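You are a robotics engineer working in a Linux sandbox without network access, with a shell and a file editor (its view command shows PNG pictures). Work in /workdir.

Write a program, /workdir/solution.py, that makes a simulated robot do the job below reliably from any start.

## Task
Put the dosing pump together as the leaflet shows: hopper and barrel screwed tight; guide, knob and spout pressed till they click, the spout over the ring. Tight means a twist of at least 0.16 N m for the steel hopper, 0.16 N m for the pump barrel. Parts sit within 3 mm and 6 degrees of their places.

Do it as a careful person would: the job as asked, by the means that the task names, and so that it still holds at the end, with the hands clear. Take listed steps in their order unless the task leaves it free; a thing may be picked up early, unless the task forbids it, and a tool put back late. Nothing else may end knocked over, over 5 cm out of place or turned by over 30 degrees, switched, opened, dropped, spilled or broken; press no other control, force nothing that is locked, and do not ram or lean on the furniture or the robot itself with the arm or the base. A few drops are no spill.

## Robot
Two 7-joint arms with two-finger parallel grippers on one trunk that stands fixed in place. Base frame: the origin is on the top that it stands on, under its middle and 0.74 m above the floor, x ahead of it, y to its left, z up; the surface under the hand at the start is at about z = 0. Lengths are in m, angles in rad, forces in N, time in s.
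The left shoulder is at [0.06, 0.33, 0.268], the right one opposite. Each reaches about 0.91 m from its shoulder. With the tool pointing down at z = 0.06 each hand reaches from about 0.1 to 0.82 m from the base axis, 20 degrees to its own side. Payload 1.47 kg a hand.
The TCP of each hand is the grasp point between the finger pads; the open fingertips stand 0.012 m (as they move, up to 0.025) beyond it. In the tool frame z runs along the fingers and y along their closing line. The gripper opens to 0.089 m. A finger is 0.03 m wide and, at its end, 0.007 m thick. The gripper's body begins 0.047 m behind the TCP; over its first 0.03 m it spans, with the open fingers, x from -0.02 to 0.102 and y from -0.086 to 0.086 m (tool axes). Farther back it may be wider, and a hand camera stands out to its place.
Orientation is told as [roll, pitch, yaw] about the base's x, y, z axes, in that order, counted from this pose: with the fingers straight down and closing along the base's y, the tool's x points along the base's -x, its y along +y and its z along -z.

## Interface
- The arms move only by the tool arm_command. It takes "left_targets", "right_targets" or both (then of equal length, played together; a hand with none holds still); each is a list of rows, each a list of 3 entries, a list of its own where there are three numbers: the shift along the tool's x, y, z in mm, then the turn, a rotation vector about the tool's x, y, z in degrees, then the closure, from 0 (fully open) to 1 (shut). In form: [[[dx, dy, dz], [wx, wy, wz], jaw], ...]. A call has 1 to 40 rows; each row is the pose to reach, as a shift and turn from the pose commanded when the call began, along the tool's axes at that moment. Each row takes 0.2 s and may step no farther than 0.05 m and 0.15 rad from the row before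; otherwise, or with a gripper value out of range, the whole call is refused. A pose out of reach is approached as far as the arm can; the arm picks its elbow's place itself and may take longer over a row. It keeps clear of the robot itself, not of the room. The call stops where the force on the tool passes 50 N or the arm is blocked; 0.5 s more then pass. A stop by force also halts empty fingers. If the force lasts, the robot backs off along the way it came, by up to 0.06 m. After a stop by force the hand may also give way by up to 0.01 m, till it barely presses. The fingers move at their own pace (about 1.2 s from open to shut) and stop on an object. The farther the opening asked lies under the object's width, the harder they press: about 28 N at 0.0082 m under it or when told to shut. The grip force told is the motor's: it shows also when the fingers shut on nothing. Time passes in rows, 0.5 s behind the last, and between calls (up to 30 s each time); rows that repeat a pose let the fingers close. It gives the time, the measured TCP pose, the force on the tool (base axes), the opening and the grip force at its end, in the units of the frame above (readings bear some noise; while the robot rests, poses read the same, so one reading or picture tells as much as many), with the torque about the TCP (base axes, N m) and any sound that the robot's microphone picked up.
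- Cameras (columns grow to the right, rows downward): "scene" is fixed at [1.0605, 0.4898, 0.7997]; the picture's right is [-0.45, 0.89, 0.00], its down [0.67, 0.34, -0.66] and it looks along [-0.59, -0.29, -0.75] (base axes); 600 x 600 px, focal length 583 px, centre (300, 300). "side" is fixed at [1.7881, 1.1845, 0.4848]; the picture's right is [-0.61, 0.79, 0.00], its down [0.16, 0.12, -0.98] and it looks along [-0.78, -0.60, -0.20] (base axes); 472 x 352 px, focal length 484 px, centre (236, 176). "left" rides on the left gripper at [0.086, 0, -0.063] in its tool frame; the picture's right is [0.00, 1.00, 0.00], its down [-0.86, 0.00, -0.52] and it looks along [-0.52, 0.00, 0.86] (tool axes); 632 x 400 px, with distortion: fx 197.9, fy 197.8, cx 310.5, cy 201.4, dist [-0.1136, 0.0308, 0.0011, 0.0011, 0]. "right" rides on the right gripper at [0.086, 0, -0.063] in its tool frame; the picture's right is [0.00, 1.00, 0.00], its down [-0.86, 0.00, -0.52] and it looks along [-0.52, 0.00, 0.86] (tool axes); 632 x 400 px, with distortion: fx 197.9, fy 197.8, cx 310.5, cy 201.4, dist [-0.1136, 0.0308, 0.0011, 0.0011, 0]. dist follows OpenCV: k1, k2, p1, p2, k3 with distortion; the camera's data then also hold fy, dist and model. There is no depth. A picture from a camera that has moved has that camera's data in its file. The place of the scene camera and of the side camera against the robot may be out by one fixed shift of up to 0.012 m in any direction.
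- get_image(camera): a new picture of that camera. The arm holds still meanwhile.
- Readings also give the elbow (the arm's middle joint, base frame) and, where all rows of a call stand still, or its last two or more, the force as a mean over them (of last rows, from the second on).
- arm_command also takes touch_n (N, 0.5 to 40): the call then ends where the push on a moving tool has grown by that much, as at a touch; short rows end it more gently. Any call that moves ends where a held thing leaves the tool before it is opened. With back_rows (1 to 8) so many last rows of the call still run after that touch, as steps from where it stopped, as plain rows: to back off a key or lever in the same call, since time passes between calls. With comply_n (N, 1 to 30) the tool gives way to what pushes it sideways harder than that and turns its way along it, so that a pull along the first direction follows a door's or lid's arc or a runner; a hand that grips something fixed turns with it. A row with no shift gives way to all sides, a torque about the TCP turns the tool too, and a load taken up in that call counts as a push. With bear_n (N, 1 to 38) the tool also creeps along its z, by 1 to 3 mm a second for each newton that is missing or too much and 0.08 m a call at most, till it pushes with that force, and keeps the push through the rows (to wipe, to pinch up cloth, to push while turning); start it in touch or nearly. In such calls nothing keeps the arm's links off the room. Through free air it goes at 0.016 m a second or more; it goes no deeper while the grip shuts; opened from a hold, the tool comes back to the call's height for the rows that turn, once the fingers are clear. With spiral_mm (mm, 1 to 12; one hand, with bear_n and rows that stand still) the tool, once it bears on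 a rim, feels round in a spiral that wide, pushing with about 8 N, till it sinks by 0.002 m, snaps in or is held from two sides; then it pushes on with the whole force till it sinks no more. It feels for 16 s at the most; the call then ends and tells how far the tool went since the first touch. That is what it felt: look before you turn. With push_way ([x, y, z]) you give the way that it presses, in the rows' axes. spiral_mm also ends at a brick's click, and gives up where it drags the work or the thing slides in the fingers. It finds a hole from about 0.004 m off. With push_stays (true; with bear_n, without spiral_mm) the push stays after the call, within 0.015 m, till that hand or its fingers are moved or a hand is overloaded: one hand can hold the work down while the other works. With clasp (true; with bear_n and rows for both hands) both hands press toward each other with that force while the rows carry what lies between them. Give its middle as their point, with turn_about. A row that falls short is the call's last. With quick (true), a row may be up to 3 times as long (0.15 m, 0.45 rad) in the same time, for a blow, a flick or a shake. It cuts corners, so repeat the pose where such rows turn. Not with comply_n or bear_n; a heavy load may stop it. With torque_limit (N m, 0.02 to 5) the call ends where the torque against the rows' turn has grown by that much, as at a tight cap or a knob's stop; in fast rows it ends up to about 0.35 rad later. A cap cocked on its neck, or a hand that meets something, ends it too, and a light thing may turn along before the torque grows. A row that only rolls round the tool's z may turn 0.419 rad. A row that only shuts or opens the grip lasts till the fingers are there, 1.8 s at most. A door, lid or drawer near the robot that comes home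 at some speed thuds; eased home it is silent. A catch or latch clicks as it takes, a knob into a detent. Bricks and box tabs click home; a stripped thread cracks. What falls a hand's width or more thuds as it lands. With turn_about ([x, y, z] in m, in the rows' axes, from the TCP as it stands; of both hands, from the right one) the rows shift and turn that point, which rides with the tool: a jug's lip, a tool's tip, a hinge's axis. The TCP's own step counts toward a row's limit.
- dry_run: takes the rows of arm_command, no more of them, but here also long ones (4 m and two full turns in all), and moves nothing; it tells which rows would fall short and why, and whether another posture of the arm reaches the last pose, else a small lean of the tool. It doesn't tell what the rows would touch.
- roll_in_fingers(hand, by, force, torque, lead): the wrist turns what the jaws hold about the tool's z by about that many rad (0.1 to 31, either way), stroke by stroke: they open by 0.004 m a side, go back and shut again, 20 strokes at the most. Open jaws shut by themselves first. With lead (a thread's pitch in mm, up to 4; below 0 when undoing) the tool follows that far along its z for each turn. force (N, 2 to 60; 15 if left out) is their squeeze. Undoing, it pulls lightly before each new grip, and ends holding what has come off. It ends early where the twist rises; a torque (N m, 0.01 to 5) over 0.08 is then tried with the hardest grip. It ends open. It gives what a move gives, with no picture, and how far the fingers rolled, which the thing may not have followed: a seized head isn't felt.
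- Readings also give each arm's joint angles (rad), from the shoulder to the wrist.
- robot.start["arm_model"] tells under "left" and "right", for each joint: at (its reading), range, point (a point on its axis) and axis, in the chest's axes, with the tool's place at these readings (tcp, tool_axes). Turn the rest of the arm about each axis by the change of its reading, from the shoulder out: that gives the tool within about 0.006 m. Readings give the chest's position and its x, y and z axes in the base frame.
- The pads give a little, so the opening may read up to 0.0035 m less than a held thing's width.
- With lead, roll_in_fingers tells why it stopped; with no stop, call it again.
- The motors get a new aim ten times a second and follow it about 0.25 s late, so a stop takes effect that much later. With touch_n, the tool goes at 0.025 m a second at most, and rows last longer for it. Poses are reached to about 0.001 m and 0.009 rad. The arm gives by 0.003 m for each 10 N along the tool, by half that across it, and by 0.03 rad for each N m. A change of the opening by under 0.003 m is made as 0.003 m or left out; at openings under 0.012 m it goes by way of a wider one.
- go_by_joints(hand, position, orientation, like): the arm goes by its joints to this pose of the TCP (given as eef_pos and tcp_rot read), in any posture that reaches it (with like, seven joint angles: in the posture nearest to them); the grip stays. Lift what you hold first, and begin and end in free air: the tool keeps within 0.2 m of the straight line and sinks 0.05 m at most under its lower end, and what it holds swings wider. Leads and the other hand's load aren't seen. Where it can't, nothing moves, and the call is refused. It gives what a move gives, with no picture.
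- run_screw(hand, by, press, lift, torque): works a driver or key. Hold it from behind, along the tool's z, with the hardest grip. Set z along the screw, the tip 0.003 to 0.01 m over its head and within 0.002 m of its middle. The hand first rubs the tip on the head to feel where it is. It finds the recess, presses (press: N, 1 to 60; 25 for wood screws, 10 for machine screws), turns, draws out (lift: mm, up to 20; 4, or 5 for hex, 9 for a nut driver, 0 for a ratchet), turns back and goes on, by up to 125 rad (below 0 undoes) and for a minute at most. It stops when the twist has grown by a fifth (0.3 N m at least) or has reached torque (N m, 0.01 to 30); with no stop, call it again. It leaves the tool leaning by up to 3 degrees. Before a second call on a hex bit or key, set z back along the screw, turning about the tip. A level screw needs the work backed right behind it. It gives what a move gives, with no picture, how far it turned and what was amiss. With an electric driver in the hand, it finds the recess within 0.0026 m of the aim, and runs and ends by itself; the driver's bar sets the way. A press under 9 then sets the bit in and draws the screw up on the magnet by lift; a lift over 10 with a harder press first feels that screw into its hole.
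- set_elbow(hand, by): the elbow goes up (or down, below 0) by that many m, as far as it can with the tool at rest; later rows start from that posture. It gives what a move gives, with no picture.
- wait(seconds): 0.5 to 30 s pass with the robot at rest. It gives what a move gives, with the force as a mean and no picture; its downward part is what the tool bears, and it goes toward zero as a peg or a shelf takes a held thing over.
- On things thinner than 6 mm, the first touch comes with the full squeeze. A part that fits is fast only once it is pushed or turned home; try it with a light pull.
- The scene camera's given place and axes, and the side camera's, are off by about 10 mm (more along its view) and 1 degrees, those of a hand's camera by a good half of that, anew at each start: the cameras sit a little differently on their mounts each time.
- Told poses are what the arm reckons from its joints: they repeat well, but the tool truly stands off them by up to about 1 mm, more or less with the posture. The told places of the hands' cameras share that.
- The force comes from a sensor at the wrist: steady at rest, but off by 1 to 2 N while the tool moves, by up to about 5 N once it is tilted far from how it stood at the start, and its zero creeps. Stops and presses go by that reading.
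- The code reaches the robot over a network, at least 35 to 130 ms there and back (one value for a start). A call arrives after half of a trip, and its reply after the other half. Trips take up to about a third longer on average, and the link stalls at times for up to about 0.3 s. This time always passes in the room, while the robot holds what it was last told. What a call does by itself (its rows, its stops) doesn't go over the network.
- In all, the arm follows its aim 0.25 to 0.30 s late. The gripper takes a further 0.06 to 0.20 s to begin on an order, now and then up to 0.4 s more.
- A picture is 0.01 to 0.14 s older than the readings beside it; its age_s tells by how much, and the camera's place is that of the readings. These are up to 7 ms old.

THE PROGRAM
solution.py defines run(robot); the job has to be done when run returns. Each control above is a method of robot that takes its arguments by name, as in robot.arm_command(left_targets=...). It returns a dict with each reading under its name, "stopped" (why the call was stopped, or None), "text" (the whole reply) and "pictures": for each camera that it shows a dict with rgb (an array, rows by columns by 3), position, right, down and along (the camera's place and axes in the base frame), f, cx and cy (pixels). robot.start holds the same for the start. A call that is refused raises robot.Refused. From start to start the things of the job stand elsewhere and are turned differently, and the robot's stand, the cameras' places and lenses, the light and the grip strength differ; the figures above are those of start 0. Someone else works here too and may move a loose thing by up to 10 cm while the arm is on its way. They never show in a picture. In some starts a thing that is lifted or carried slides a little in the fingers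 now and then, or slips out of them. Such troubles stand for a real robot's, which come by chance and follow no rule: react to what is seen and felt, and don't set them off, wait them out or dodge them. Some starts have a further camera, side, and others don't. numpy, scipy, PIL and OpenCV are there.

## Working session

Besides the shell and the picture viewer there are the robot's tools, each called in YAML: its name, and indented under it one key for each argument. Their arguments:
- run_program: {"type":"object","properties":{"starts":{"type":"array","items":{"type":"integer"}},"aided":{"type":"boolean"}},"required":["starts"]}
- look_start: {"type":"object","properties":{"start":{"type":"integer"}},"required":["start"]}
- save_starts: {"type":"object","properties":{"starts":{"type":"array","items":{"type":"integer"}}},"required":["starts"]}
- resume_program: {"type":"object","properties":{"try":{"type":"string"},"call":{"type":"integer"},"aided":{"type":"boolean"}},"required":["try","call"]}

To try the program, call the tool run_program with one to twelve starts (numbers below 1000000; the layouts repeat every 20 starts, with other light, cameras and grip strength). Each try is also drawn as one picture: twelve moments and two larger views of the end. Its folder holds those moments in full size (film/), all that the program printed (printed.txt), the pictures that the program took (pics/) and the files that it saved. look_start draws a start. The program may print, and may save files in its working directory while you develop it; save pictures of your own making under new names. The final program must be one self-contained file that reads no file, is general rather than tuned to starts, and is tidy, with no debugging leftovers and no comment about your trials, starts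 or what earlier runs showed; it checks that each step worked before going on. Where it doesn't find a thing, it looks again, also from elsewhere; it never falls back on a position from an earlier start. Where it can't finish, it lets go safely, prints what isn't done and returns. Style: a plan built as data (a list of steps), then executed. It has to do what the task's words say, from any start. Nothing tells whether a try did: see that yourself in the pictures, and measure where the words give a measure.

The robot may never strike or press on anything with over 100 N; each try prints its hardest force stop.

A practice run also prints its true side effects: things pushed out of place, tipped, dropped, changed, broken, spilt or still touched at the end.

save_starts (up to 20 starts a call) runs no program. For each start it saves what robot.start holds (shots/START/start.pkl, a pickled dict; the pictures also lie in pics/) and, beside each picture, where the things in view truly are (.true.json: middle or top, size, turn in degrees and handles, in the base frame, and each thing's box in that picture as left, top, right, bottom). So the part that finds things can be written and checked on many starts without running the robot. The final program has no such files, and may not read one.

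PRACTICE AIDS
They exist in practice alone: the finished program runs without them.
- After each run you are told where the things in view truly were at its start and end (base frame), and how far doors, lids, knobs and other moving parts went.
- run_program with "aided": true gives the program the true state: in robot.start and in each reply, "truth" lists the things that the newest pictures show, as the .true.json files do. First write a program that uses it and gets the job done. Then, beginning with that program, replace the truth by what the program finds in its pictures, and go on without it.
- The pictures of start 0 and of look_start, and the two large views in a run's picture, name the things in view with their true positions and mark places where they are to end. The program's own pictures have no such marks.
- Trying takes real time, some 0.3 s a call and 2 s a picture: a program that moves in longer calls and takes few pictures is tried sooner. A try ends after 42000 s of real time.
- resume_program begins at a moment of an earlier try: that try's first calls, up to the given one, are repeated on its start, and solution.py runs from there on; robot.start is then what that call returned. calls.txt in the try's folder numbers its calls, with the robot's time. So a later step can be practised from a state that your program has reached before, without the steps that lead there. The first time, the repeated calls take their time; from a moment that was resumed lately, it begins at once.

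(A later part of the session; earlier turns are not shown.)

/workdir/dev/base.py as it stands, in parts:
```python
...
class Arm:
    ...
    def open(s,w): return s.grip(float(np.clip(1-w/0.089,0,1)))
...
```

```bash
cd /workdir; cat src/a_head.py src/b_truth.py src/c_arm.py
```

```text
"""Assembles the dosing pump with the left hand, guided by that hand's camera."""
from dataclasses import dataclass, field

import cv2
import numpy as np
from scipy.spatial.transform import Rotation

PI = np.pi
UP = np.array([0.0, 0.0, 1.0])

# The robot. Lengths are in m, angles in rad, forces in N.
SHOULDER = np.array([0.06, 0.33, 0.268])
TOOL_DOWN = np.diag([-1.0, 1.0, -1.0])
FULL_OPENING = 0.089
CAMERA_PLACE = np.array([0.086, 0.0, -0.063])
RIGHT_HAND_REST = (0.33, -0.40, 0.45)
GIVE_DOWN, GIVE_INWARD = 0.0007, 0.00016  # m per N of a downward push

# The pump. Seats are given in the frame of its base plate.
HOPPER_SEAT = (-0.062, 0.020)
BARREL_SEAT = (0.008, 0.020)
SPOUT_SEAT = (0.066, 0.020)
TRAY_FLOOR = 0.004
OVER_LOOSE_PARTS = 0.125
OVER_THE_PUMP = 0.215
THREAD_PITCH = 0.003
TIGHT = 0.22


@dataclass(frozen=True)
class Step:
    """One panel of the leaflet: a part, how to hold it, where it goes and how it is fixed."""
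    part: str
    fixing: str     # "rest", "screw" or "click"
    seat: tuple
    entry: float    # height of the part's foot where it first meets its seat
    loose: float    # ... where it comes to rest
    home: float     # ... once it is fixed
    width: float    # between the fingers
    opening: float  # of the fingers around it
    pad: float      # height over the foot at which the pads hold it
    depth: float    # distance of that point from the fingertips
    tilts: tuple = (0.0, 0.25, 0.4, 0.55)


PLAN = [
    Step("inlet valve", "rest", HOPPER_SEAT, 0.090, 0.078, 0.078, 0.013, 0.035, 0.0215, 0.0065),
    Step("steel hopper", "screw", HOPPER_SEAT, 0.106, 0.084, 0.078, 0.059, 0.089, 0.080, 0.012),
    Step("hopper lid", "rest", HOPPER_SEAT, 0.176, 0.170, 0.170, 0.018, 0.044, 0.0185, 0.006),
    Step("pump barrel", "screw", BARREL_SEAT, 0.090, 0.084, 0.078, 0.0316, 0.055, 0.067, 0.009),
    Step("pump piston", "rest", BARREL_SEAT, 0.153, 0.078, 0.078, 0.010, 0.035, 0.094, 0.010),
    Step("rod guide", "click", BARREL_SEAT, 0.182, 0.146, 0.145, 0.039, 0.060, 0.008, 0.006),
    Step("piston knob", "click", BARREL_SEAT, 0.182, 0.175, 0.174, 0.030, 0.052, 0.018, 0.007),
    Step("filling spout", "click", SPOUT_SEAT, 0.078, 0.065, 0.064, 0.007, 0.030, 0.0362, 0.0, (0.52, 0.62, 0.72)),
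]


class Trouble(Exception):
    """A move or a check went wrong; the step may be tried again."""


def wrap(angle):
    return (angle + PI) % (2 * PI) - PI


def turn(*vector):
    return Rotation.from_rotvec(vector).as_matrix()


def level(angle):
    return np.array([np.cos(angle), np.sin(angle), 0.0])


def at_height(point, z):
    return np.array([point[0], point[1], z])


import pickle
@dataclass
class Place:
    foot: np.ndarray
    yaw: float = 0.0
    lean: float = 0.0
HEIGHT={"inlet valve":.028,"steel hopper":.098,"hopper lid":.028,"pump barrel":.075,"pump piston":.104,"rod guide":.015,"piston knob":.024,"filling spout":.054}
class Eyes:
    def __init__(s,robot,arm):
        s.robot=robot; s.arm=arm; s.shots=[]; s.T={}; s.upd(robot.start); s.n=0; s.rng=np.random.default_rng(int(1e4*robot.start['left_eef_pos'][0]))
        dr=robot.dry_run
        def dry(**k):
            o=dr(**k); 'every row is in' in o['text'] or print('  dry:',o['text'][:300].replace('\n',' | ')); return o
        robot.dry_run=dry
        ac=robot.arm_command
        def cmd(**k):
            s.n+=1
            if s.n>1200: raise RuntimeError('too many calls')
            return ac(**k)
        robot.arm_command=cmd
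    def upd(s,o):
        t=o['truth']; t=t['things'] if isinstance(t,dict) else t
        for x in t: s.T[x['name']]=x
        return t
    def look(s,tag):
        o=s.robot.get_image(camera='left'); a=s.arm; t=s.upd(o)
        s.shots.append(dict(tag=tag,pic=o['pictures']['left'],p=a.place,R=a.axes,w=a.width,truth=t,clock=a.reading['clock']))
        s.note(tag,tag.rsplit(' ',1)[0],quiet=True)
    def note(s,tag,name,foot=None,quiet=False):
        a=s.arm; l=a.reading; s.upd(l) if l.get('truth') else 0
        extra=[x for x in l['text'].split('\n') if not x.startswith(('left_','right_','chest','clock','left joints','stopped'))]
        t=s.T.get(name); B=s.T['dosing pump base']
        print(' ',tag,'t',l['clock'],'p',l['left_eef_pos'],'y%.2f t%.2f'%(a.aim.yaw,a.aim.tilt),'F',l['left_contact_force'],'T',l['left_wrist_torque'],'w',a.width,'q',np.round(l['left_joint angles'],1).tolist(),'' if foot is None else foot.round(4),(l['stopped'] or '')[15:90],extra or '')
        if t and (not quiet or tag.endswith('fitted')): print('        true',t['centre'],t['yaw'],t['tilt'],t['foot_top_z'],'base',B['centre'][:2],B['yaw'])
    def place(s,name):
        t=s.T[name]; c=np.array(t['centre']); y=np.radians(t['yaw'])
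        if name=='filling spout': y-=PI/2; c=c-0.023*level(y)
        return Place(at_height(c,t['foot_top_z'][0]),y)
    def survey(s,views): return s.place('dosing pump base'),{st.part:s.place(st.part) for st in PLAN}
    def part(s,name,views,before):
        p=s.place(name)
        if np.linalg.norm(p.foot-before.foot)>0.003: print('MOVED',name,before,p)
        return p
    def base(s,views,before):
        p=s.place('dosing pump base')
        if len(views)==1: s.err=level(s.rng.uniform(0,7))*s.rng.uniform(.0006,.002)
        p.foot=p.foot+s.err
        if np.linalg.norm(p.foot-before.foot)>0.006: print('MOVED base',before,p)
        if len(views)==2: print('   err',(s.err*1000).round(1))
        return p
    def hold(s,name,views,hold):
        f=s.arm.axes.T@(s.place(name).foot-s.arm.place)
        print('   hold',name,hold.foot.round(4),f.round(4),s.T[name]['tilt'])
        if np.linalg.norm((f-hold.foot)*[1,0,1])>0.002: print('SLID'); return Hold(f*[1,0,1],hold.tilt)
        return hold
    def save(s): pickle.dump(s.shots,open('shots.pkl','wb'))


def azimuth(point):
    return np.arctan2(point[1] - SHOULDER[1], point[0] - SHOULDER[0])


def easy_yaw(point):
    """The yaw at which the wrist is in the middle of its range, the camera facing outward."""
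    return azimuth(point) - PI


def fingertip(width):
    """How far the fingertips stand beyond the TCP at this opening."""
    return np.sqrt(0.055 ** 2 - (width / 2 - 0.009) ** 2) - 0.030


@dataclass(frozen=True)
class Pose:
    """A pose of the TCP. A tilt leans the wrist away from the camera's side."""
    place: np.ndarray
    yaw: float
    tilt: float

    @property
    def axes(self):
        return turn(0, 0, self.yaw) @ turn(0, self.tilt, 0) @ TOOL_DOWN

    @staticmethod
    def putting(tool_point, target, yaw, tilt):
        """The pose that brings a point of the tool frame to the target."""
        return Pose(target - Pose(target, yaw, tilt).axes @ tool_point, yaw, tilt)

    def shifted(self, shift):
        return Pose(self.place + shift, self.yaw, self.tilt)

    def way_to(self, goal, stride, swing):
        count = int(max(1, np.ceil(np.linalg.norm(goal.place - self.place) / stride),
                        np.ceil(np.hypot(goal.yaw - self.yaw, goal.tilt - self.tilt) / swing)))
        return [Pose(self.place + (goal.place - self.place) * s, self.yaw + (goal.yaw - self.yaw) * s,
                     self.tilt + (goal.tilt - self.tilt) * s) for s in np.arange(1, count + 1) / count]

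    def in_reach(self):
        along = self.axes[:, 2]
        to_shoulder = SHOULDER - (self.place - 0.247 * along)
        depth = to_shoulder @ along
        span = np.hypot(depth, np.linalg.norm(to_shoulder - depth * along) - 0.076)
        return 0.16 < span < 0.64 and abs(self.yaw - easy_yaw(self.place)) < PI + 0.1

    def outline(self, opening):
        """Points on the outside of the gripper and its camera."""
        tip, half = fingertip(opening), opening / 2
        corners = [(0.015, half + 0.007, tip), (0.015, half + 0.012, tip - 0.030), (0.016, half + 0.030, tip - 0.048),
                   (0.016, half + 0.038, tip - 0.060), (0.025, 0.060, -0.075), (0.040, 0.050, -0.110)]
        points = [(sx * x, sy * y, z) for x, y, z in corners for sx in (-1, 0, 1) for sy in (-1, 1)]
        points += [(x, y, -0.047) for x in (0.065, 0.085, 0.105) for y in (-0.024, 0.0, 0.024)]
        return self.place + np.array(points) @ self.axes.T


class Arm:
    """Drives one arm by absolute poses and keeps its latest readings."""

    def __init__(self, robot, side, reading):
        self.robot, self.side, self.reading = robot, side, reading
        self.jaw = self.jaw_for(self.width)
        self.aim = Pose(self.place, self.read("joint angles")[6] + easy_yaw(self.place) if side == "left" else 0.0, 0.0)
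        self.resume()

    def read(self, name):
        return np.array(self.reading[f"{self.side}_{name}"])

    @property
    def place(self):
        return self.read("eef_pos")

    @property
    def axes(self):
        return Rotation.from_euler("xyz", self.read("tcp_rot")).as_matrix() @ TOOL_DOWN

    @property
    def force(self):
        return self.read("contact_force")

    @property
    def twist(self):
        return float(self.read("wrist_torque")[2])

    @property
    def width(self):
        return float(self.read("grip_width"))

    @staticmethod
    def jaw_for(opening):
        return float(np.clip(1 - opening / FULL_OPENING, 0, 1))

    def resume(self):
        """Takes the measured pose for the commanded one."""
        _, tilt, yaw = self.read("tcp_rot")
        self.aim = Pose(self.place, self.aim.yaw + wrap(yaw - self.aim.yaw), tilt)
        self.aim_axes = self.axes

    def rows(self, poses):
        into_tool = self.aim_axes.T
        return [[(1000 * into_tool @ (pose.place - self.aim.place)).tolist(),
                 np.degrees(Rotation.from_matrix(into_tool @ pose.axes).as_rotvec()).tolist(), self.jaw]
                for pose in poses]

    def command(self, rows, **options):
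        self.reading = self.robot.arm_command(**{f"{self.side}_targets": rows}, **options)

    def way(self, goals, stride, swing):
        poses = [self.aim]
        for goal in goals:
            poses += poses[-1].way_to(goal, stride, swing)
        return poses[1:]

    def go(self, *goals, stride=0.04, swing=0.13, dwell=0, **options):
        """Moves through the goals; tells whether it got to the last one."""
        poses = self.way(goals, stride, swing)
        poses += poses[-1:] * dwell
        while poses:
            batch, poses = poses[:22], poses[22:]
            self.command(self.rows(batch), **options)
            self.aim, self.aim_axes = batch[-1], batch[-1].axes
            off = np.linalg.norm(self.place - self.aim.place) + 0.1 * np.linalg.norm(self.axes - self.aim_axes)
            if self.reading["stopped"] or off > 0.012:
                self.resume()
                return False
        return True

    def must_go(self, *goals, **options):
        if not self.go(*goals, **options):
            raise Trouble(f"the arm stopped short ({self.reading['stopped'] or 'out of reach'})")

    def can_go(self, *goals):
        text = self.robot.dry_run(**{f"{self.side}_targets": self.rows(self.way(goals, 0.5, 1.0))})["text"]
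        return "every row is in reach" in text

    def bring(self, tool_point, target, yaw, tilt, within=0.0005):
        """Sets a point of the tool frame on the target, correcting by the readings."""
        goal = Pose.putting(tool_point, target, yaw, tilt)
        self.must_go(goal, dwell=1)
        for _ in range(4):
            miss = target - (self.place + self.axes @ tool_point)
            if np.linalg.norm(miss * [1, 1, 0.5]) < within and np.linalg.norm(self.axes - goal.axes) < 0.012:
                break
            self.resume()
            self.must_go(goal, dwell=1)

    def set_opening(self, opening):
        self.jaw = self.jaw_for(opening)
        self.command([[[0, 0, 0], [0, 0, 0], self.jaw]])

    def rest(self):
        self.reading = self.robot.wait(seconds=0.5)

    def push_down(self, force, rows, **options):
        self.command([[[0, 0, 0], [0, 0, 0], self.jaw]] * rows, bear_n=force,
                     push_way=(self.axes.T @ -UP).tolist(), **options)
        self.resume()

    def snapped(self):
        return "snap" in self.reading["text"].partition("heard:")[2]

    def back_off(self, shift, load=0.0):
        """Moves clear of a contact. Under a load the commanded pose lies deeper than the measured one."""
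        goal = self.aim.shifted(shift)
        self.aim = self.aim.shifted(-load * (GIVE_DOWN * UP + GIVE_INWARD * level(azimuth(self.place))))
        self.go(goal, stride=0.02)
        self.resume()
```

```bash
cd /workdir; cat src/d_task.py
```

```text
@dataclass
class Hold:
    """How a part sits in the fingers: its foot in the tool frame, and the tilt that sets it upright."""
    foot: np.ndarray
    tilt: float


class Assembly:
    def __init__(self, robot):
        self.robot = robot
        self.arm = None
        self.eyes = None
        self.base = None
        self.places = {}
        self.fitted = []

    # Where things are

    def seat(self, step, z):
        return at_height(self.base.foot + turn(0, 0, self.base.yaw) @ [*step.seat, 0], z)

    def posts(self, without):
        """Everything that the hand could meet, as upright cylinders: x, y, radius, top."""
        posts = [(*(self.base.foot + turn(0, 0, self.base.yaw) @ [x, 0.02, 0])[:2], 0.028, 0.078)
                 for x in np.linspace(-0.066, 0.066, 5)]
        for step in PLAN:
            if step.part != without:
                foot = self.seat(step, step.home) if step in self.fitted else self.places[step.part].foot
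                posts += [(*foot[:2], radius, foot[2] + top) for radius, top in BULK[step.part]]
        return np.array(posts)

    def clearance(self, pose, opening, posts):
        points = pose.outline(opening)[:, None]
        beside = np.linalg.norm(points[..., :2] - posts[:, :2], axis=2) - posts[:, 2]
        return np.maximum(beside, points[..., 2] - posts[:, 3]).min()

    # Moving about

    def route(self, start, goal, hang):
        """From one pose to another over everything; hang is how far the load reaches under the TCP."""
        def ramp(pose):
            low = at_height(pose.place, max(pose.place[2], OVER_LOOSE_PARTS + hang))
            span = np.linalg.norm((low - SHOULDER)[:2])
            high = SHOULDER + level(azimuth(low)) * np.clip(span, 0.27, 0.66)
            return [Pose(low, pose.yaw, pose.tilt),
                    Pose(at_height(high, max(low[2], OVER_THE_PUMP + hang)), pose.yaw, pose.tilt)]
        return ramp(start) + ramp(goal)[::-1] + [goal]

    def travel(self, goal, hang=0.025):
        self.arm.must_go(*self.route(self.arm.aim, goal, hang))

    def pad_point(self, step):
        return np.array([0, 0, fingertip(step.width) - step.depth])

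    def grip_pose(self, step, foot, yaw, tilt):
        height = step.pad + (0.0 if step.part == "steel hopper" else 0.013 * np.sin(tilt))
        return Pose.putting(self.pad_point(step), foot + height * UP, yaw, tilt)

    def grip_poses(self, step, foot, heading, tilt, liked_yaw, opening):
        """The ways to hold a part that stands at foot, each with its cost."""
        posts = self.posts(step.part)
        middle = easy_yaw(foot)
        if step.part == "filling spout":
            yaws = middle + wrap(heading + PI - middle) + 2 * PI * np.array([-1, 0, 1])
        else:
            yaws = middle + np.append(np.linspace(-2.8, 2.8, 29), np.clip(wrap(liked_yaw - middle), -2.8, 2.8))
        found = []
        for yaw in yaws:
            pose = self.grip_pose(step, foot, yaw, tilt)
            if pose.in_reach() and pose.shifted(0.1 * UP).in_reach():
                room = self.clearance(pose, opening, posts)
                if room > 0.002:
                    found.append((0.3 * abs(wrap(yaw - liked_yaw)) + 2 * tilt + 100 * max(0, 0.018 - room), pose))
        return sorted(found, key=lambda item: item[0])

    def seat_poses(self, step, tilt):
        foot = self.seat(step, step.loose)
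        liked = self.base.yaw - PI if step.seat == BARREL_SEAT else easy_yaw(foot)
        self_posts = self.grip_poses(step, foot, self.base.yaw - PI / 2, tilt, liked, step.width + 0.011)
        return [pose for _, pose in self_posts]

    def choose_grip(self, step):
        place = self.places[step.part]
        options = [option for tilt in step.tilts if self.seat_poses(step, tilt)
                   for option in self.grip_poses(step, place.foot, place.yaw, tilt, easy_yaw(place.foot), step.opening)]
        for _, pose in sorted(options, key=lambda item: item[0])[:12]:
            if self.arm.can_go(*self.route(self.arm.aim, pose, 0.025)):
                return pose
        raise Trouble("the hand cannot get at it")

    def choose_seat_pose(self, step, hold, hang):
        for pose in self.seat_poses(step, hold.tilt)[:12]:
            if self.arm.can_go(*self.route(self.arm.aim, pose, hang)):
                return pose
        raise Trouble("the hand cannot get at its seat")

    # The parts of a step

    def prepare(self):
        right = Arm(self.robot, "right", self.robot.start)
        right.go(Pose(at_height(right.place, RIGHT_HAND_REST[2]), 0.0, 0.0), Pose(np.array(RIGHT_HAND_REST), 0.0, 0.0))
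        self.arm = Arm(self.robot, "left", right.reading)
        self.eyes = Eyes(self.robot, self.arm)
        self.arm.jaw = 0.0
        views = []
        for x, y, z, swivel, tilt in SURVEY:
            place = np.array([x, y, z])
            self.arm.must_go(Pose(place, easy_yaw(place) + swivel, tilt))
            views.append(self.eyes.look("survey"))
        self.base, self.places = self.eyes.survey(views)

    def pick(self, step):
        arm = self.arm
        for _ in range(4):
            grip = self.choose_grip(step)
            arm.jaw = arm.jaw_for(step.opening)
            foot = self.places[step.part].foot
            above = Pose.putting(CAMERA_PLACE, foot, grip.yaw, grip.tilt)
            above = Pose(at_height(above.place, max(0.15, grip.place[2] + 0.06)), grip.yaw, grip.tilt)
            self.travel(above if above.in_reach() else grip.shifted(0.1 * UP))
            views = [self.eyes.look(step.part + " above")]
            if self.spot(step, views) > 0.012:
                continue
            grip = self.aim_at(step, grip)
            arm.must_go(Pose(at_height(grip.place, arm.aim.place[2]), grip.yaw, grip.tilt), grip.shifted(0.04 * UP))
            views.append(self.eyes.look(step.part + " near"))
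            if self.spot(step, views) > 0.006:
                continue
            grip = self.aim_at(step, grip)
            arm.bring(np.zeros(3), grip.place + 0.03 * UP, grip.yaw, grip.tilt)
            arm.must_go(arm.aim.shifted(-0.03 * UP), touch_n=6)
            arm.set_opening(0)
            if abs(arm.width - step.width) > 0.004:
                raise Trouble(f"the fingers closed to {1000 * arm.width:.0f} mm")
            foot = arm.axes.T @ (self.places[step.part].foot - arm.place) * [1, 0, 1]
            hold = Hold(foot, grip.tilt)
            self.eyes.look(step.part + " gripped")
            arm.must_go(arm.aim.shifted(0.03 * UP), stride=0.01)
            return hold
        raise Trouble("it does not stay in one place")

    def aim_at(self, step, grip):
        place = self.places[step.part]
        yaw = grip.yaw + wrap(place.yaw + PI - grip.yaw) if step.part == "filling spout" else grip.yaw
        return self.grip_pose(step, place.foot, yaw, grip.tilt)

    def spot(self, step, views):
        """Updates the place of a loose part; tells how far that is from where it was thought to be."""
        before = self.places[step.part]
        self.places[step.part] = self.eyes.part(step.part, views, before)
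        return np.linalg.norm(self.places[step.part].foot - before.foot)

    def spot_base(self, views):
        before = self.base
        self.base = self.eyes.base(views, before)
        return np.linalg.norm(self.base.foot - before.foot) + 0.07 * abs(wrap(self.base.yaw - before.yaw))

    def check_held(self, step):
        if abs(self.arm.width - step.width) > 0.004:
            raise Trouble("it slipped out of the fingers")

    def carry(self, step, hold):
        """Brings the held part to just over its seat."""
        arm = self.arm
        for _ in range(4):
            hang = -(Pose(UP, 0.0, hold.tilt).axes @ hold.foot)[2]
            pose = self.choose_seat_pose(step, hold, hang)
            over = Pose.putting(hold.foot, self.seat(step, step.entry + 0.008), pose.yaw, hold.tilt)
            high = Pose(at_height(over.place, OVER_THE_PUMP + hang), over.yaw, over.tilt)
            aside = high.shifted(0.06 * level(high.yaw))
            self.travel(aside if aside.in_reach() else high, hang)
            self.check_held(step)
            views = [self.eyes.look(step.part + " aside")]
            if self.spot_base(views) > 0.01:
                continue
            hold = self.eyes.hold(step.part, views, hold)
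            yaw = over.yaw + (wrap(self.base.yaw + PI / 2 - over.yaw) if step.part == "filling spout" else 0.0)
            arm.must_go(high, Pose.putting(hold.foot, self.seat(step, step.entry + 0.012), yaw, hold.tilt))
            self.check_held(step)
            views.append(self.eyes.look(step.part + " over"))
            if self.spot_base(views) > 0.005:
                continue
            hold = self.eyes.hold(step.part, views[-1:], hold)
            arm.bring(hold.foot, self.seat(step, step.entry + 0.006), yaw, hold.tilt)
            return hold
        raise Trouble("the pump does not stay in one place")

    def foot_of(self, hold):
        return self.arm.place + self.arm.axes @ hold.foot

    def lower(self, step, hold):
        """Lowers the part into its seat, feeling for the way in where it lands on a rim."""
        arm = self.arm
        for _ in range(3):
            arm.go(arm.aim.shifted((step.loose - 0.004 - self.foot_of(hold)[2]) * UP), touch_n=4)
            self.check_held(step)
            self.eyes.note("lowered", step.part, self.foot_of(hold))
            if self.foot_of(hold)[2] > step.loose + 0.002:
                arm.push_down(7, 4, spiral_mm=4)
                self.eyes.note("spiral", step.part, self.foot_of(hold))
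            if self.foot_of(hold)[2] < step.loose + 0.002:
                return
        raise Trouble("it does not go into its seat")

    def let_go(self, step):
        self.arm.set_opening(step.width + 0.011)
        self.arm.resume()
        self.eyes.note("let go", step.part)

    def leave(self, step, hold):
        self.let_go(step)
        self.arm.back_off(0.04 * UP)

    def free_yaws(self, step, place, opening):
        """The longest stroke that the hand has room for around a part."""
        posts = self.posts(step.part)
        yaws = easy_yaw(place) + np.arange(-2.8, 2.81, 0.1)
        free = [self.clearance(Pose(place, yaw, 0.0), opening, posts) > 0.007 for yaw in yaws]
        strokes = [(yaws[i], yaws[j]) for i in range(len(yaws)) for j in range(i + 3, min(i + 17, len(yaws)))
                   if all(free[i:j + 1])]
        if not strokes:
            raise Trouble("there is no room to turn it")
        return max(strokes, key=lambda s: s[1] - s[0] - 0.05 * abs(np.mean(s) - self.arm.aim.yaw))

    def screw(self, step, hold):
        arm = self.arm
        opening = step.width + 0.010
        grip = self.grip_pose(step, at_height(self.foot_of(hold), step.loose), arm.aim.yaw, 0.0)
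        self.let_go(step)
        low, high = self.free_yaws(step, grip.place - (step.loose - step.home) * UP, opening)
        if abs(arm.aim.tilt) > 0.05 or not low - 0.2 < arm.aim.yaw < high + 0.2:
            arm.set_opening(step.opening)
            arm.must_go(arm.aim.shifted(0.045 * UP), stride=0.02)
            arm.must_go(Pose(grip.place + 0.045 * UP, high, 0.0))
            arm.must_go(Pose(grip.place, arm.aim.yaw, 0.0), touch_n=6)
        turned = 0.0
        for _ in range(int(7 * PI / (high - low)) + 3):
            sunk = min(turned / (2 * PI) * THREAD_PITCH, step.loose - step.home)
            arm.bring(np.zeros(3), grip.place - sunk * UP, high, 0.0, 0.001)
            idle = arm.twist
            arm.set_opening(0)
            self.check_held(step)
            self.eyes.note("grip", step.part, quiet=True)
            sink = (high - low) / (2 * PI) * THREAD_PITCH
            free = arm.go(Pose(arm.aim.place - sink * UP, low, 0.0), torque_limit=0.08)
            self.eyes.note("stroke %.2f" % turned, step.part)
            tight = not free and self.tighten(low, idle)
            turned += high - arm.aim.yaw
            if tight:
                self.eyes.note("tight %.2f" % turned, step.part)
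                return self.leave(step, hold)
            arm.set_opening(opening)
        raise Trouble("it does not come tight")

    def tighten(self, low, idle):
        """Turns on in small steps, reading the twist at rest, until that is well over what is asked."""
        arm, twists = self.arm, [0.0]
        while arm.aim.yaw > low - 0.05 and len(twists) < 30 and (len(twists) < 6 or max(twists[-3:]) > 0.06):
            arm.must_go(Pose(arm.aim.place, arm.aim.yaw - 0.035, 0.0), dwell=2)
            twists.append(arm.twist - idle)
            self.eyes.note("fine", "", quiet=True)
            if min(twists[-2:]) >= TIGHT or twists[-1] >= 1.5 * TIGHT:
                return True
        return False

    def press(self, step):
        """Presses ever harder, straight down, until the part snaps home; tells whether it did, and the force."""
        for force in (10, 18, 25, 31, 38, 38):
            self.arm.push_down(force, 6, comply_n=2)
            self.eyes.note("press %d" % force, step.part)
            if self.arm.snapped():
                break
        return self.arm.snapped(), self.arm.force[2]

    def click(self, step, hold):
        arm = self.arm
        if step.part == "filling spout":
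            snapped, load = self.press(step)
            self.let_go(step)
            arm.back_off(-0.05 * arm.axes[:, 2], load)
        else:
            top = at_height(self.foot_of(hold), step.loose + HEIGHT[step.part])
            gap = 0.017 if step.part == "rod guide" else 0.0
            self.let_go(step)
            arm.back_off(0.025 * UP)
            arm.bring(np.array([0, 0, fingertip(gap)]), top + 0.008 * UP, arm.aim.yaw, 0.0)
            arm.set_opening(gap)
            arm.go(arm.aim.shifted(-0.014 * UP), touch_n=4)
            self.eyes.note("tip", step.part, arm.place + arm.axes @ [0, 0, fingertip(gap)])
            snapped, load = self.press(step)
            arm.back_off(0.04 * UP, load)
        if not snapped:
            raise Trouble("it does not click")

    def do(self, step):
        hold = self.carry(step, self.pick(step))
        self.lower(step, hold)
        {"rest": self.leave, "screw": self.screw, "click": self.click}[step.fixing](step, hold)
        self.arm.set_opening(step.opening + 0.02)
        self.eyes.look(step.part + " fitted")
        self.fitted.append(step)


SURVEY = [(0.40, 0.30, 0.27, 2.0, 0.3), (0.30, 0.22, 0.22, 0.6, 0.2), (0.44, 0.22, 0.22, 0.0, 0.3),
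          (0.66, 0.27, 0.20, 0.0, 0.4), (0.66, 0.22, 0.20, -1.2, 0.3), (0.54, 0.22, 0.20, -2.6, 0.0),
          (0.52, 0.20, 0.20, -1.4, 0.0), (0.55, 0.22, 0.20, 0.0, 0.0), (0.50, 0.24, 0.20, 1.4, 0.0)]
BULK = {"inlet valve": [(0.009, 0.028)], "steel hopper": [(0.0295, 0.098)], "hopper lid": [(0.0305, 0.009), (0.009, 0.028)],
        "pump barrel": [(0.022, 0.018), (0.016, 0.075)], "pump piston": [(0.0165, 0.012), (0.005, 0.104)],
        "rod guide": [(0.0195, 0.015)], "piston knob": [(0.015, 0.024)], "filling spout": [(0.028, 0.056)]}


def run(robot):
    job = Assembly(robot)
    try:
        job.prepare()
        for step in PLAN:
            print("==", step.part)
            job.do(step)
    except Trouble as trouble:
        print("TROUBLE", trouble)
        job.eyes.note("trouble", step.part)
        job.arm.rest(); job.eyes.note("trouble", step.part); job.eyes.look("trouble")
    finally:
        job.eyes.save()
```

```bash
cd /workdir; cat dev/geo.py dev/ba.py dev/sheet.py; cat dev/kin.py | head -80
```

```text
import sys; sys.path.insert(0,'dev')
from ba import *; from sheet import sheet
def proj(pic,P,x):
    c,R=camof(pic); c=c+R@x[:3]; R=R@Rot.from_rotvec(x[3:6]).as_matrix()
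    q=(P-c)@R; z=np.maximum(q[...,2],1e-3); a=q[...,0]/z;b=q[...,1]/z; r=a*a+b*b; k=pic['dist']
    g=1+k[0]*r+k[1]*r*r
    return np.stack([pic['cx']+pic['f']*(a*g+2*k[2]*a*b+k[3]*(r+2*a*a)),pic['cy']+pic['fy']*(b*g+k[2]*(r+2*b*b)+2*k[3]*a*b)],-1)
def rect(pic,x,o,eu,ev,ur,vr,res):
    u,v=np.meshgrid(np.arange(*ur,res),np.arange(*vr,res*np.sign(vr[1]-vr[0])))
    m=proj(pic,o+u[...,None]*eu+v[...,None]*ev,x).astype('f4')
    return cv2.remap(pic['rgb'],m[...,0],m[...,1],cv2.INTER_CUBIC)
def grid(im,ur,vr,res,st=0.01):
    im=im.copy()
    for u in np.arange(np.ceil(ur[0]/st),ur[1]/st):
        X=int(round((u*st-ur[0])/res)); im[::4,min(X,im.shape[1]-1)]=(255,0,0); cv2.putText(im,str(int(round(u*st*1000))),(X+1,10),0,0.35,(255,255,0),1)
    for v in np.arange(np.ceil(min(vr)/st),max(vr)/st):
        Y=int(round(abs(v*st-vr[0])/res)); im[min(Y,im.shape[0]-1),::4]=(255,0,0); cv2.putText(im,str(int(round(v*st*1000))),(1,Y-1),0,0.35,(255,255,0),1)
    return im
import sys; sys.path.insert(0,'dev')
from base import *
from scipy.optimize import least_squares
np.set_printoptions(precision=4,suppress=True,linewidth=160)
def camof(pic): return np.array(pic['position']),np.array([pic['right'],pic['down'],pic['along']]).T
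def undist(pic,uv,k=None):
    K=np.array([[pic['f'],0,pic['cx']],[0,pic['fy'],pic['cy']],[0,0,1.]])
    return cv2.undistortPointsIter(np.array(uv,float).reshape(-1,1,2),K,np.array(pic['dist']),None,None,(3,50,1e-9)).reshape(-1,2)
def matches(S):
    sift=cv2.SIFT_create(contrastThreshold=0.015)
    F=[]
    for s in S:
        g=cv2.cvtColor(s['pic']['rgb'],cv2.COLOR_RGB2GRAY)
        m=np.full(g.shape,255,np.uint8); m[240:,120:280]=0; m[240:,350:540]=0; m[370:]=0
        k,d=sift.detectAndCompute(g,m); F.append((np.array([x.pt for x in k])-0.25,d))
    M=[]
    for i in range(len(S)):
        for j in range(i):
            mm=cv2.BFMatcher().knnMatch(F[i][1],F[j][1],k=2)
            for a,b in mm:
                if a.distance<0.65*b.distance: M.append((i,j,*F[i][0][a.queryIdx],*F[j][0][a.trainIdx]))
    return np.array(M)
def solve(S,M,intr=False):
    I=M[:,0].astype(int);J=M[:,1].astype(int)
    C=np.array([camof(s['pic'])[0] for s in S]);R=np.array([camof(s['pic'])[1] for s in S])
    def res(x,sel):
        pic=dict(S[0]['pic'])
        if intr:
            pic['f']+=x[6];pic['fy']+=x[6];pic['cx']+=x[7];pic['cy']+=x[8];pic['dist']=pic['dist']+[x[9],x[10],0,0,0]
        Rr=R@Rot.from_rotvec(x[3:6]).as_matrix(); Cc=C+R@x[:3]
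        a=np.c_[undist(pic,M[sel,2:4]),np.ones(sel.sum())];b=np.c_[undist(pic,M[sel,4:6]),np.ones(sel.sum())]
        a=np.einsum('nij,nj->ni',Rr[I[sel]],a);b=np.einsum('nij,nj->ni',Rr[J[sel]],b)
        t=Cc[I[sel]]-Cc[J[sel]]
        e=np.sum(np.cross(a,b)*t,1)
        return 198*e/np.sqrt(np.sum(np.cross(a,t)**2,1)+np.sum(np.cross(b,t)**2,1))
    x=np.zeros(11 if intr else 6); sel=np.linalg.norm(C[I]-C[J],axis=1)>0.03; al=sel.copy()
    for th in (8,3,1.5,1):
        r=np.full(len(M),99.); r[al]=res(x,al); sel=np.abs(r)<th
        o=least_squares(res,x,args=(sel,),loss='cauchy',f_scale=th/3,x_scale='jac'); x=o.x
    sd=np.sqrt(np.diag(np.linalg.inv(o.jac.T@o.jac)))*np.std(o.fun)
    print(sel.sum(),np.std(o.fun),np.median(np.abs(o.fun)),'\n',x,'\n',sd)
    return x
if __name__=='__main__':
    S=pickle.load(open(sys.argv[1],'rb'))[12:]
    for s in S[:8]:
        c,R=camof(s['pic']); print(s['R'].T@(c-s['p']),Rot.from_matrix(s['R'].T@R).as_rotvec())
    M=matches(S); print(len(M)); solve(S,M); solve(S,M,True)
import sys,pickle,cv2,numpy as np
def sheet(ims,cols,out,scale=1):
    h,w=ims[0].shape[:2]; rows=-(-len(ims)//cols)
    W=np.zeros((rows*h,cols*w,3),np.uint8)
    for i,im in enumerate(ims): W[i//cols*h:i//cols*h+im.shape[0],i%cols*w:i%cols*w+im.shape[1]]=im
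    if scale!=1: W=cv2.resize(W,None,fx=scale,fy=scale,interpolation=cv2.INTER_CUBIC)
    cv2.imwrite(out,W[...,::-1])
import numpy as np
from scipy.spatial.transform import Rotation as Rot
class Kin:
    def __init__(s,start,hand='left'):
        m=start['arm_model'][hand]; s.at=np.array(m['at']); s.range=np.array(m['range'])
        s.pt=np.array(m['point'])+start['chest position']; s.ax=np.array(m['axis']); s.ax/=np.linalg.norm(s.ax,axis=1)[:,None]
        s.tcp=np.array(m['tcp'])+start['chest position']; s.R=np.array(m['tool_axes']).T
    def fk(s,q):
        R=np.eye(3); t=np.zeros(3); J=[]
        for a,p,d in zip(s.ax,s.pt,q-s.at):
            J.append((R@a,R@p+t))
            Q=Rot.from_rotvec(a*d).as_matrix(); t=t+R@(p-Q@p); R=R@Q
        p=R@s.tcp+t
        return p,R@s.R,np.array([np.r_[np.cross(a,p-c),a] for a,c in J]).T,J
    def ik(s,p,R,q):
        q=np.array(q,float)
        for _ in range(200):
            P,Q,J,_j=s.fk(q); e=np.r_[p-P,Rot.from_matrix(R@Q.T).as_rotvec()]
            J=J.copy(); J[:,2]=0
            dq=J.T@np.linalg.solve(J@J.T+1e-4*np.eye(6),e); q+=dq/max(1,np.abs(dq).max()/0.2)
            q=np.clip(q,s.range[:,0],s.range[:,1])
            if np.abs(e).max()<1e-5: break
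        return q,np.abs(e).max()
```

```bash
cd /workdir; python3 -c "
import pickle,numpy as np,cv2
S=pickle.load(open('runs/015_start2/shots.pkl','rb'))
print([s['tag'] for s in S])
print({k:(v if k!='rgb' else v.shape) for k,v in S[0]['pic'].items()})
print(S[0]['truth'])
ims=[s['pic']['rgb'][::-1,::-1,::-1] for s in S[:9]]
cv2.imwrite('view/surv.png',np.vstack([np.hstack(ims[i:i+3]) for i in (0,3,6)]))
"
```

```text
['survey', 'survey', 'survey', 'survey', 'survey', 'survey', 'survey', 'survey', 'survey', 'inlet valve above', 'inlet valve near', 'inlet valve gripped', 'inlet valve aside', 'inlet valve over', 'inlet valve fitted', 'steel hopper above', 'steel hopper near', 'steel hopper gripped', 'steel hopper aside', 'steel hopper over', 'steel hopper fitted', 'hopper lid above', 'hopper lid near', 'hopper lid gripped', 'hopper lid aside', 'hopper lid over', 'hopper lid fitted', 'pump barrel above', 'pump barrel near', 'pump barrel gripped', 'pump barrel aside', 'pump barrel over', 'pump barrel fitted', 'pump piston above', 'pump piston near', 'pump piston gripped', 'pump piston aside', 'pump piston over', 'pump piston fitted', 'rod guide above', 'rod guide near', 'rod guide gripped', 'rod guide aside', 'rod guide over', 'rod guide fitted', 'piston knob above', 'piston knob near', 'piston knob gripped', 'piston knob aside', 'piston knob over', 'piston knob fitted', 'filling spout above', 'filling spout near', 'filling spout gripped', 'filling spout aside', 'filling spout over', 'filling spout fitted']
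{'position': array([0.3784, 0.3592, 0.3557]), 'right': array([ 9.429e-01,  3.332e-01, -1.000e-04]), 'down': array([ 0.3236, -0.9158,  0.2377]), 'along': array([ 0.0791, -0.2241, -0.9714]), 'f': 197.9, 'cx': 310.5, 'cy': 201.4, 'fy': 197.8, 'dist': array([-0.1136,  0.0308,  0.0011,  0.0011,  0.    ]), 'model': 'radial', 'age_s': 0.028, 'rgb': (400, 632, 3)}
[{'name': 'dosing pump base', 'centre': [0.506, 0.285, 0.045], 'size': [0.2, 0.11, 0.09], 'yaw': 144.0, 'tilt': 0, 'foot_top_z': [0.0, 0.09]}, {'name': 'inlet valve', 'centre': [0.712, 0.292, 0.018], 'size': [0.018, 0.018, 0.028], 'yaw': -178.0, 'tilt': 0, 'foot_top_z': [0.004, 0.032]}, {'name': 'pump piston', 'centre': [0.325, 0.17, 0.056], 'size': [0.025, 0.025, 0.104], 'yaw': 180.0, 'tilt': 0, 'foot_top_z': [0.004, 0.108]}, {'name': 'hopper lid', 'centre': [0.793, 0.28, 0.018], 'size': [0.061, 0.061, 0.028], 'yaw': -178.0, 'tilt': 0, 'foot_top_z': [0.004, 0.032]}, {'name': 'steel hopper', 'centre': [0.792, 0.175, 0.053], 'size': [0.059, 0.059, 0.098], 'yaw': -178.0, 'tilt': 0, 'foot_top_z': [0.004, 0.102]}, {'name': 'pump barrel', 'centre': [0.245, 0.17, 0.042], 'size': [0.044, 0.044, 0.075], 'yaw': 180.0, 'tilt': 0, 'foot_top_z': [0.004, 0.079]}, {'name': 'rod guide', 'centre': [0.327, 0.235, 0.012], 'size': [0.039, 0.039, 0.015], 'yaw': 180.0, 'tilt': 0, 'foot_top_z': [0.004, 0.019]}, {'name': 'piston knob', 'centre': [0.327, 0.302, 0.016], 'size': [0.03, 0.03, 0.024], 'yaw': 180.0, 'tilt': 0, 'foot_top_z': [0.004, 0.028]}, {'name': 'filling spout', 'centre': [0.25, 0.298, 0.052], 'size': [0.019, 0.065, 0.054], 'yaw': 180.0, 'tilt': 1, 'foot_top_z': [0.024, 0.08]}, {'name': 'washed pump tray', 'centre': [0.285, 0.23, 0.02], 'size': [0.17, 0.22, 0.039], 'yaw': 180.0, 'tilt': 0, 'foot_top_z': [0.0, 0.039]}, {'name':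 'dosing pump leaflet', 'centre': [0.414, -0.06, 0.133], 'size': [0.42, 0.193, 0.265], 'yaw': 174.0, 'tilt': 0, 'foot_top_z': [0.0, 0.265]}]
```

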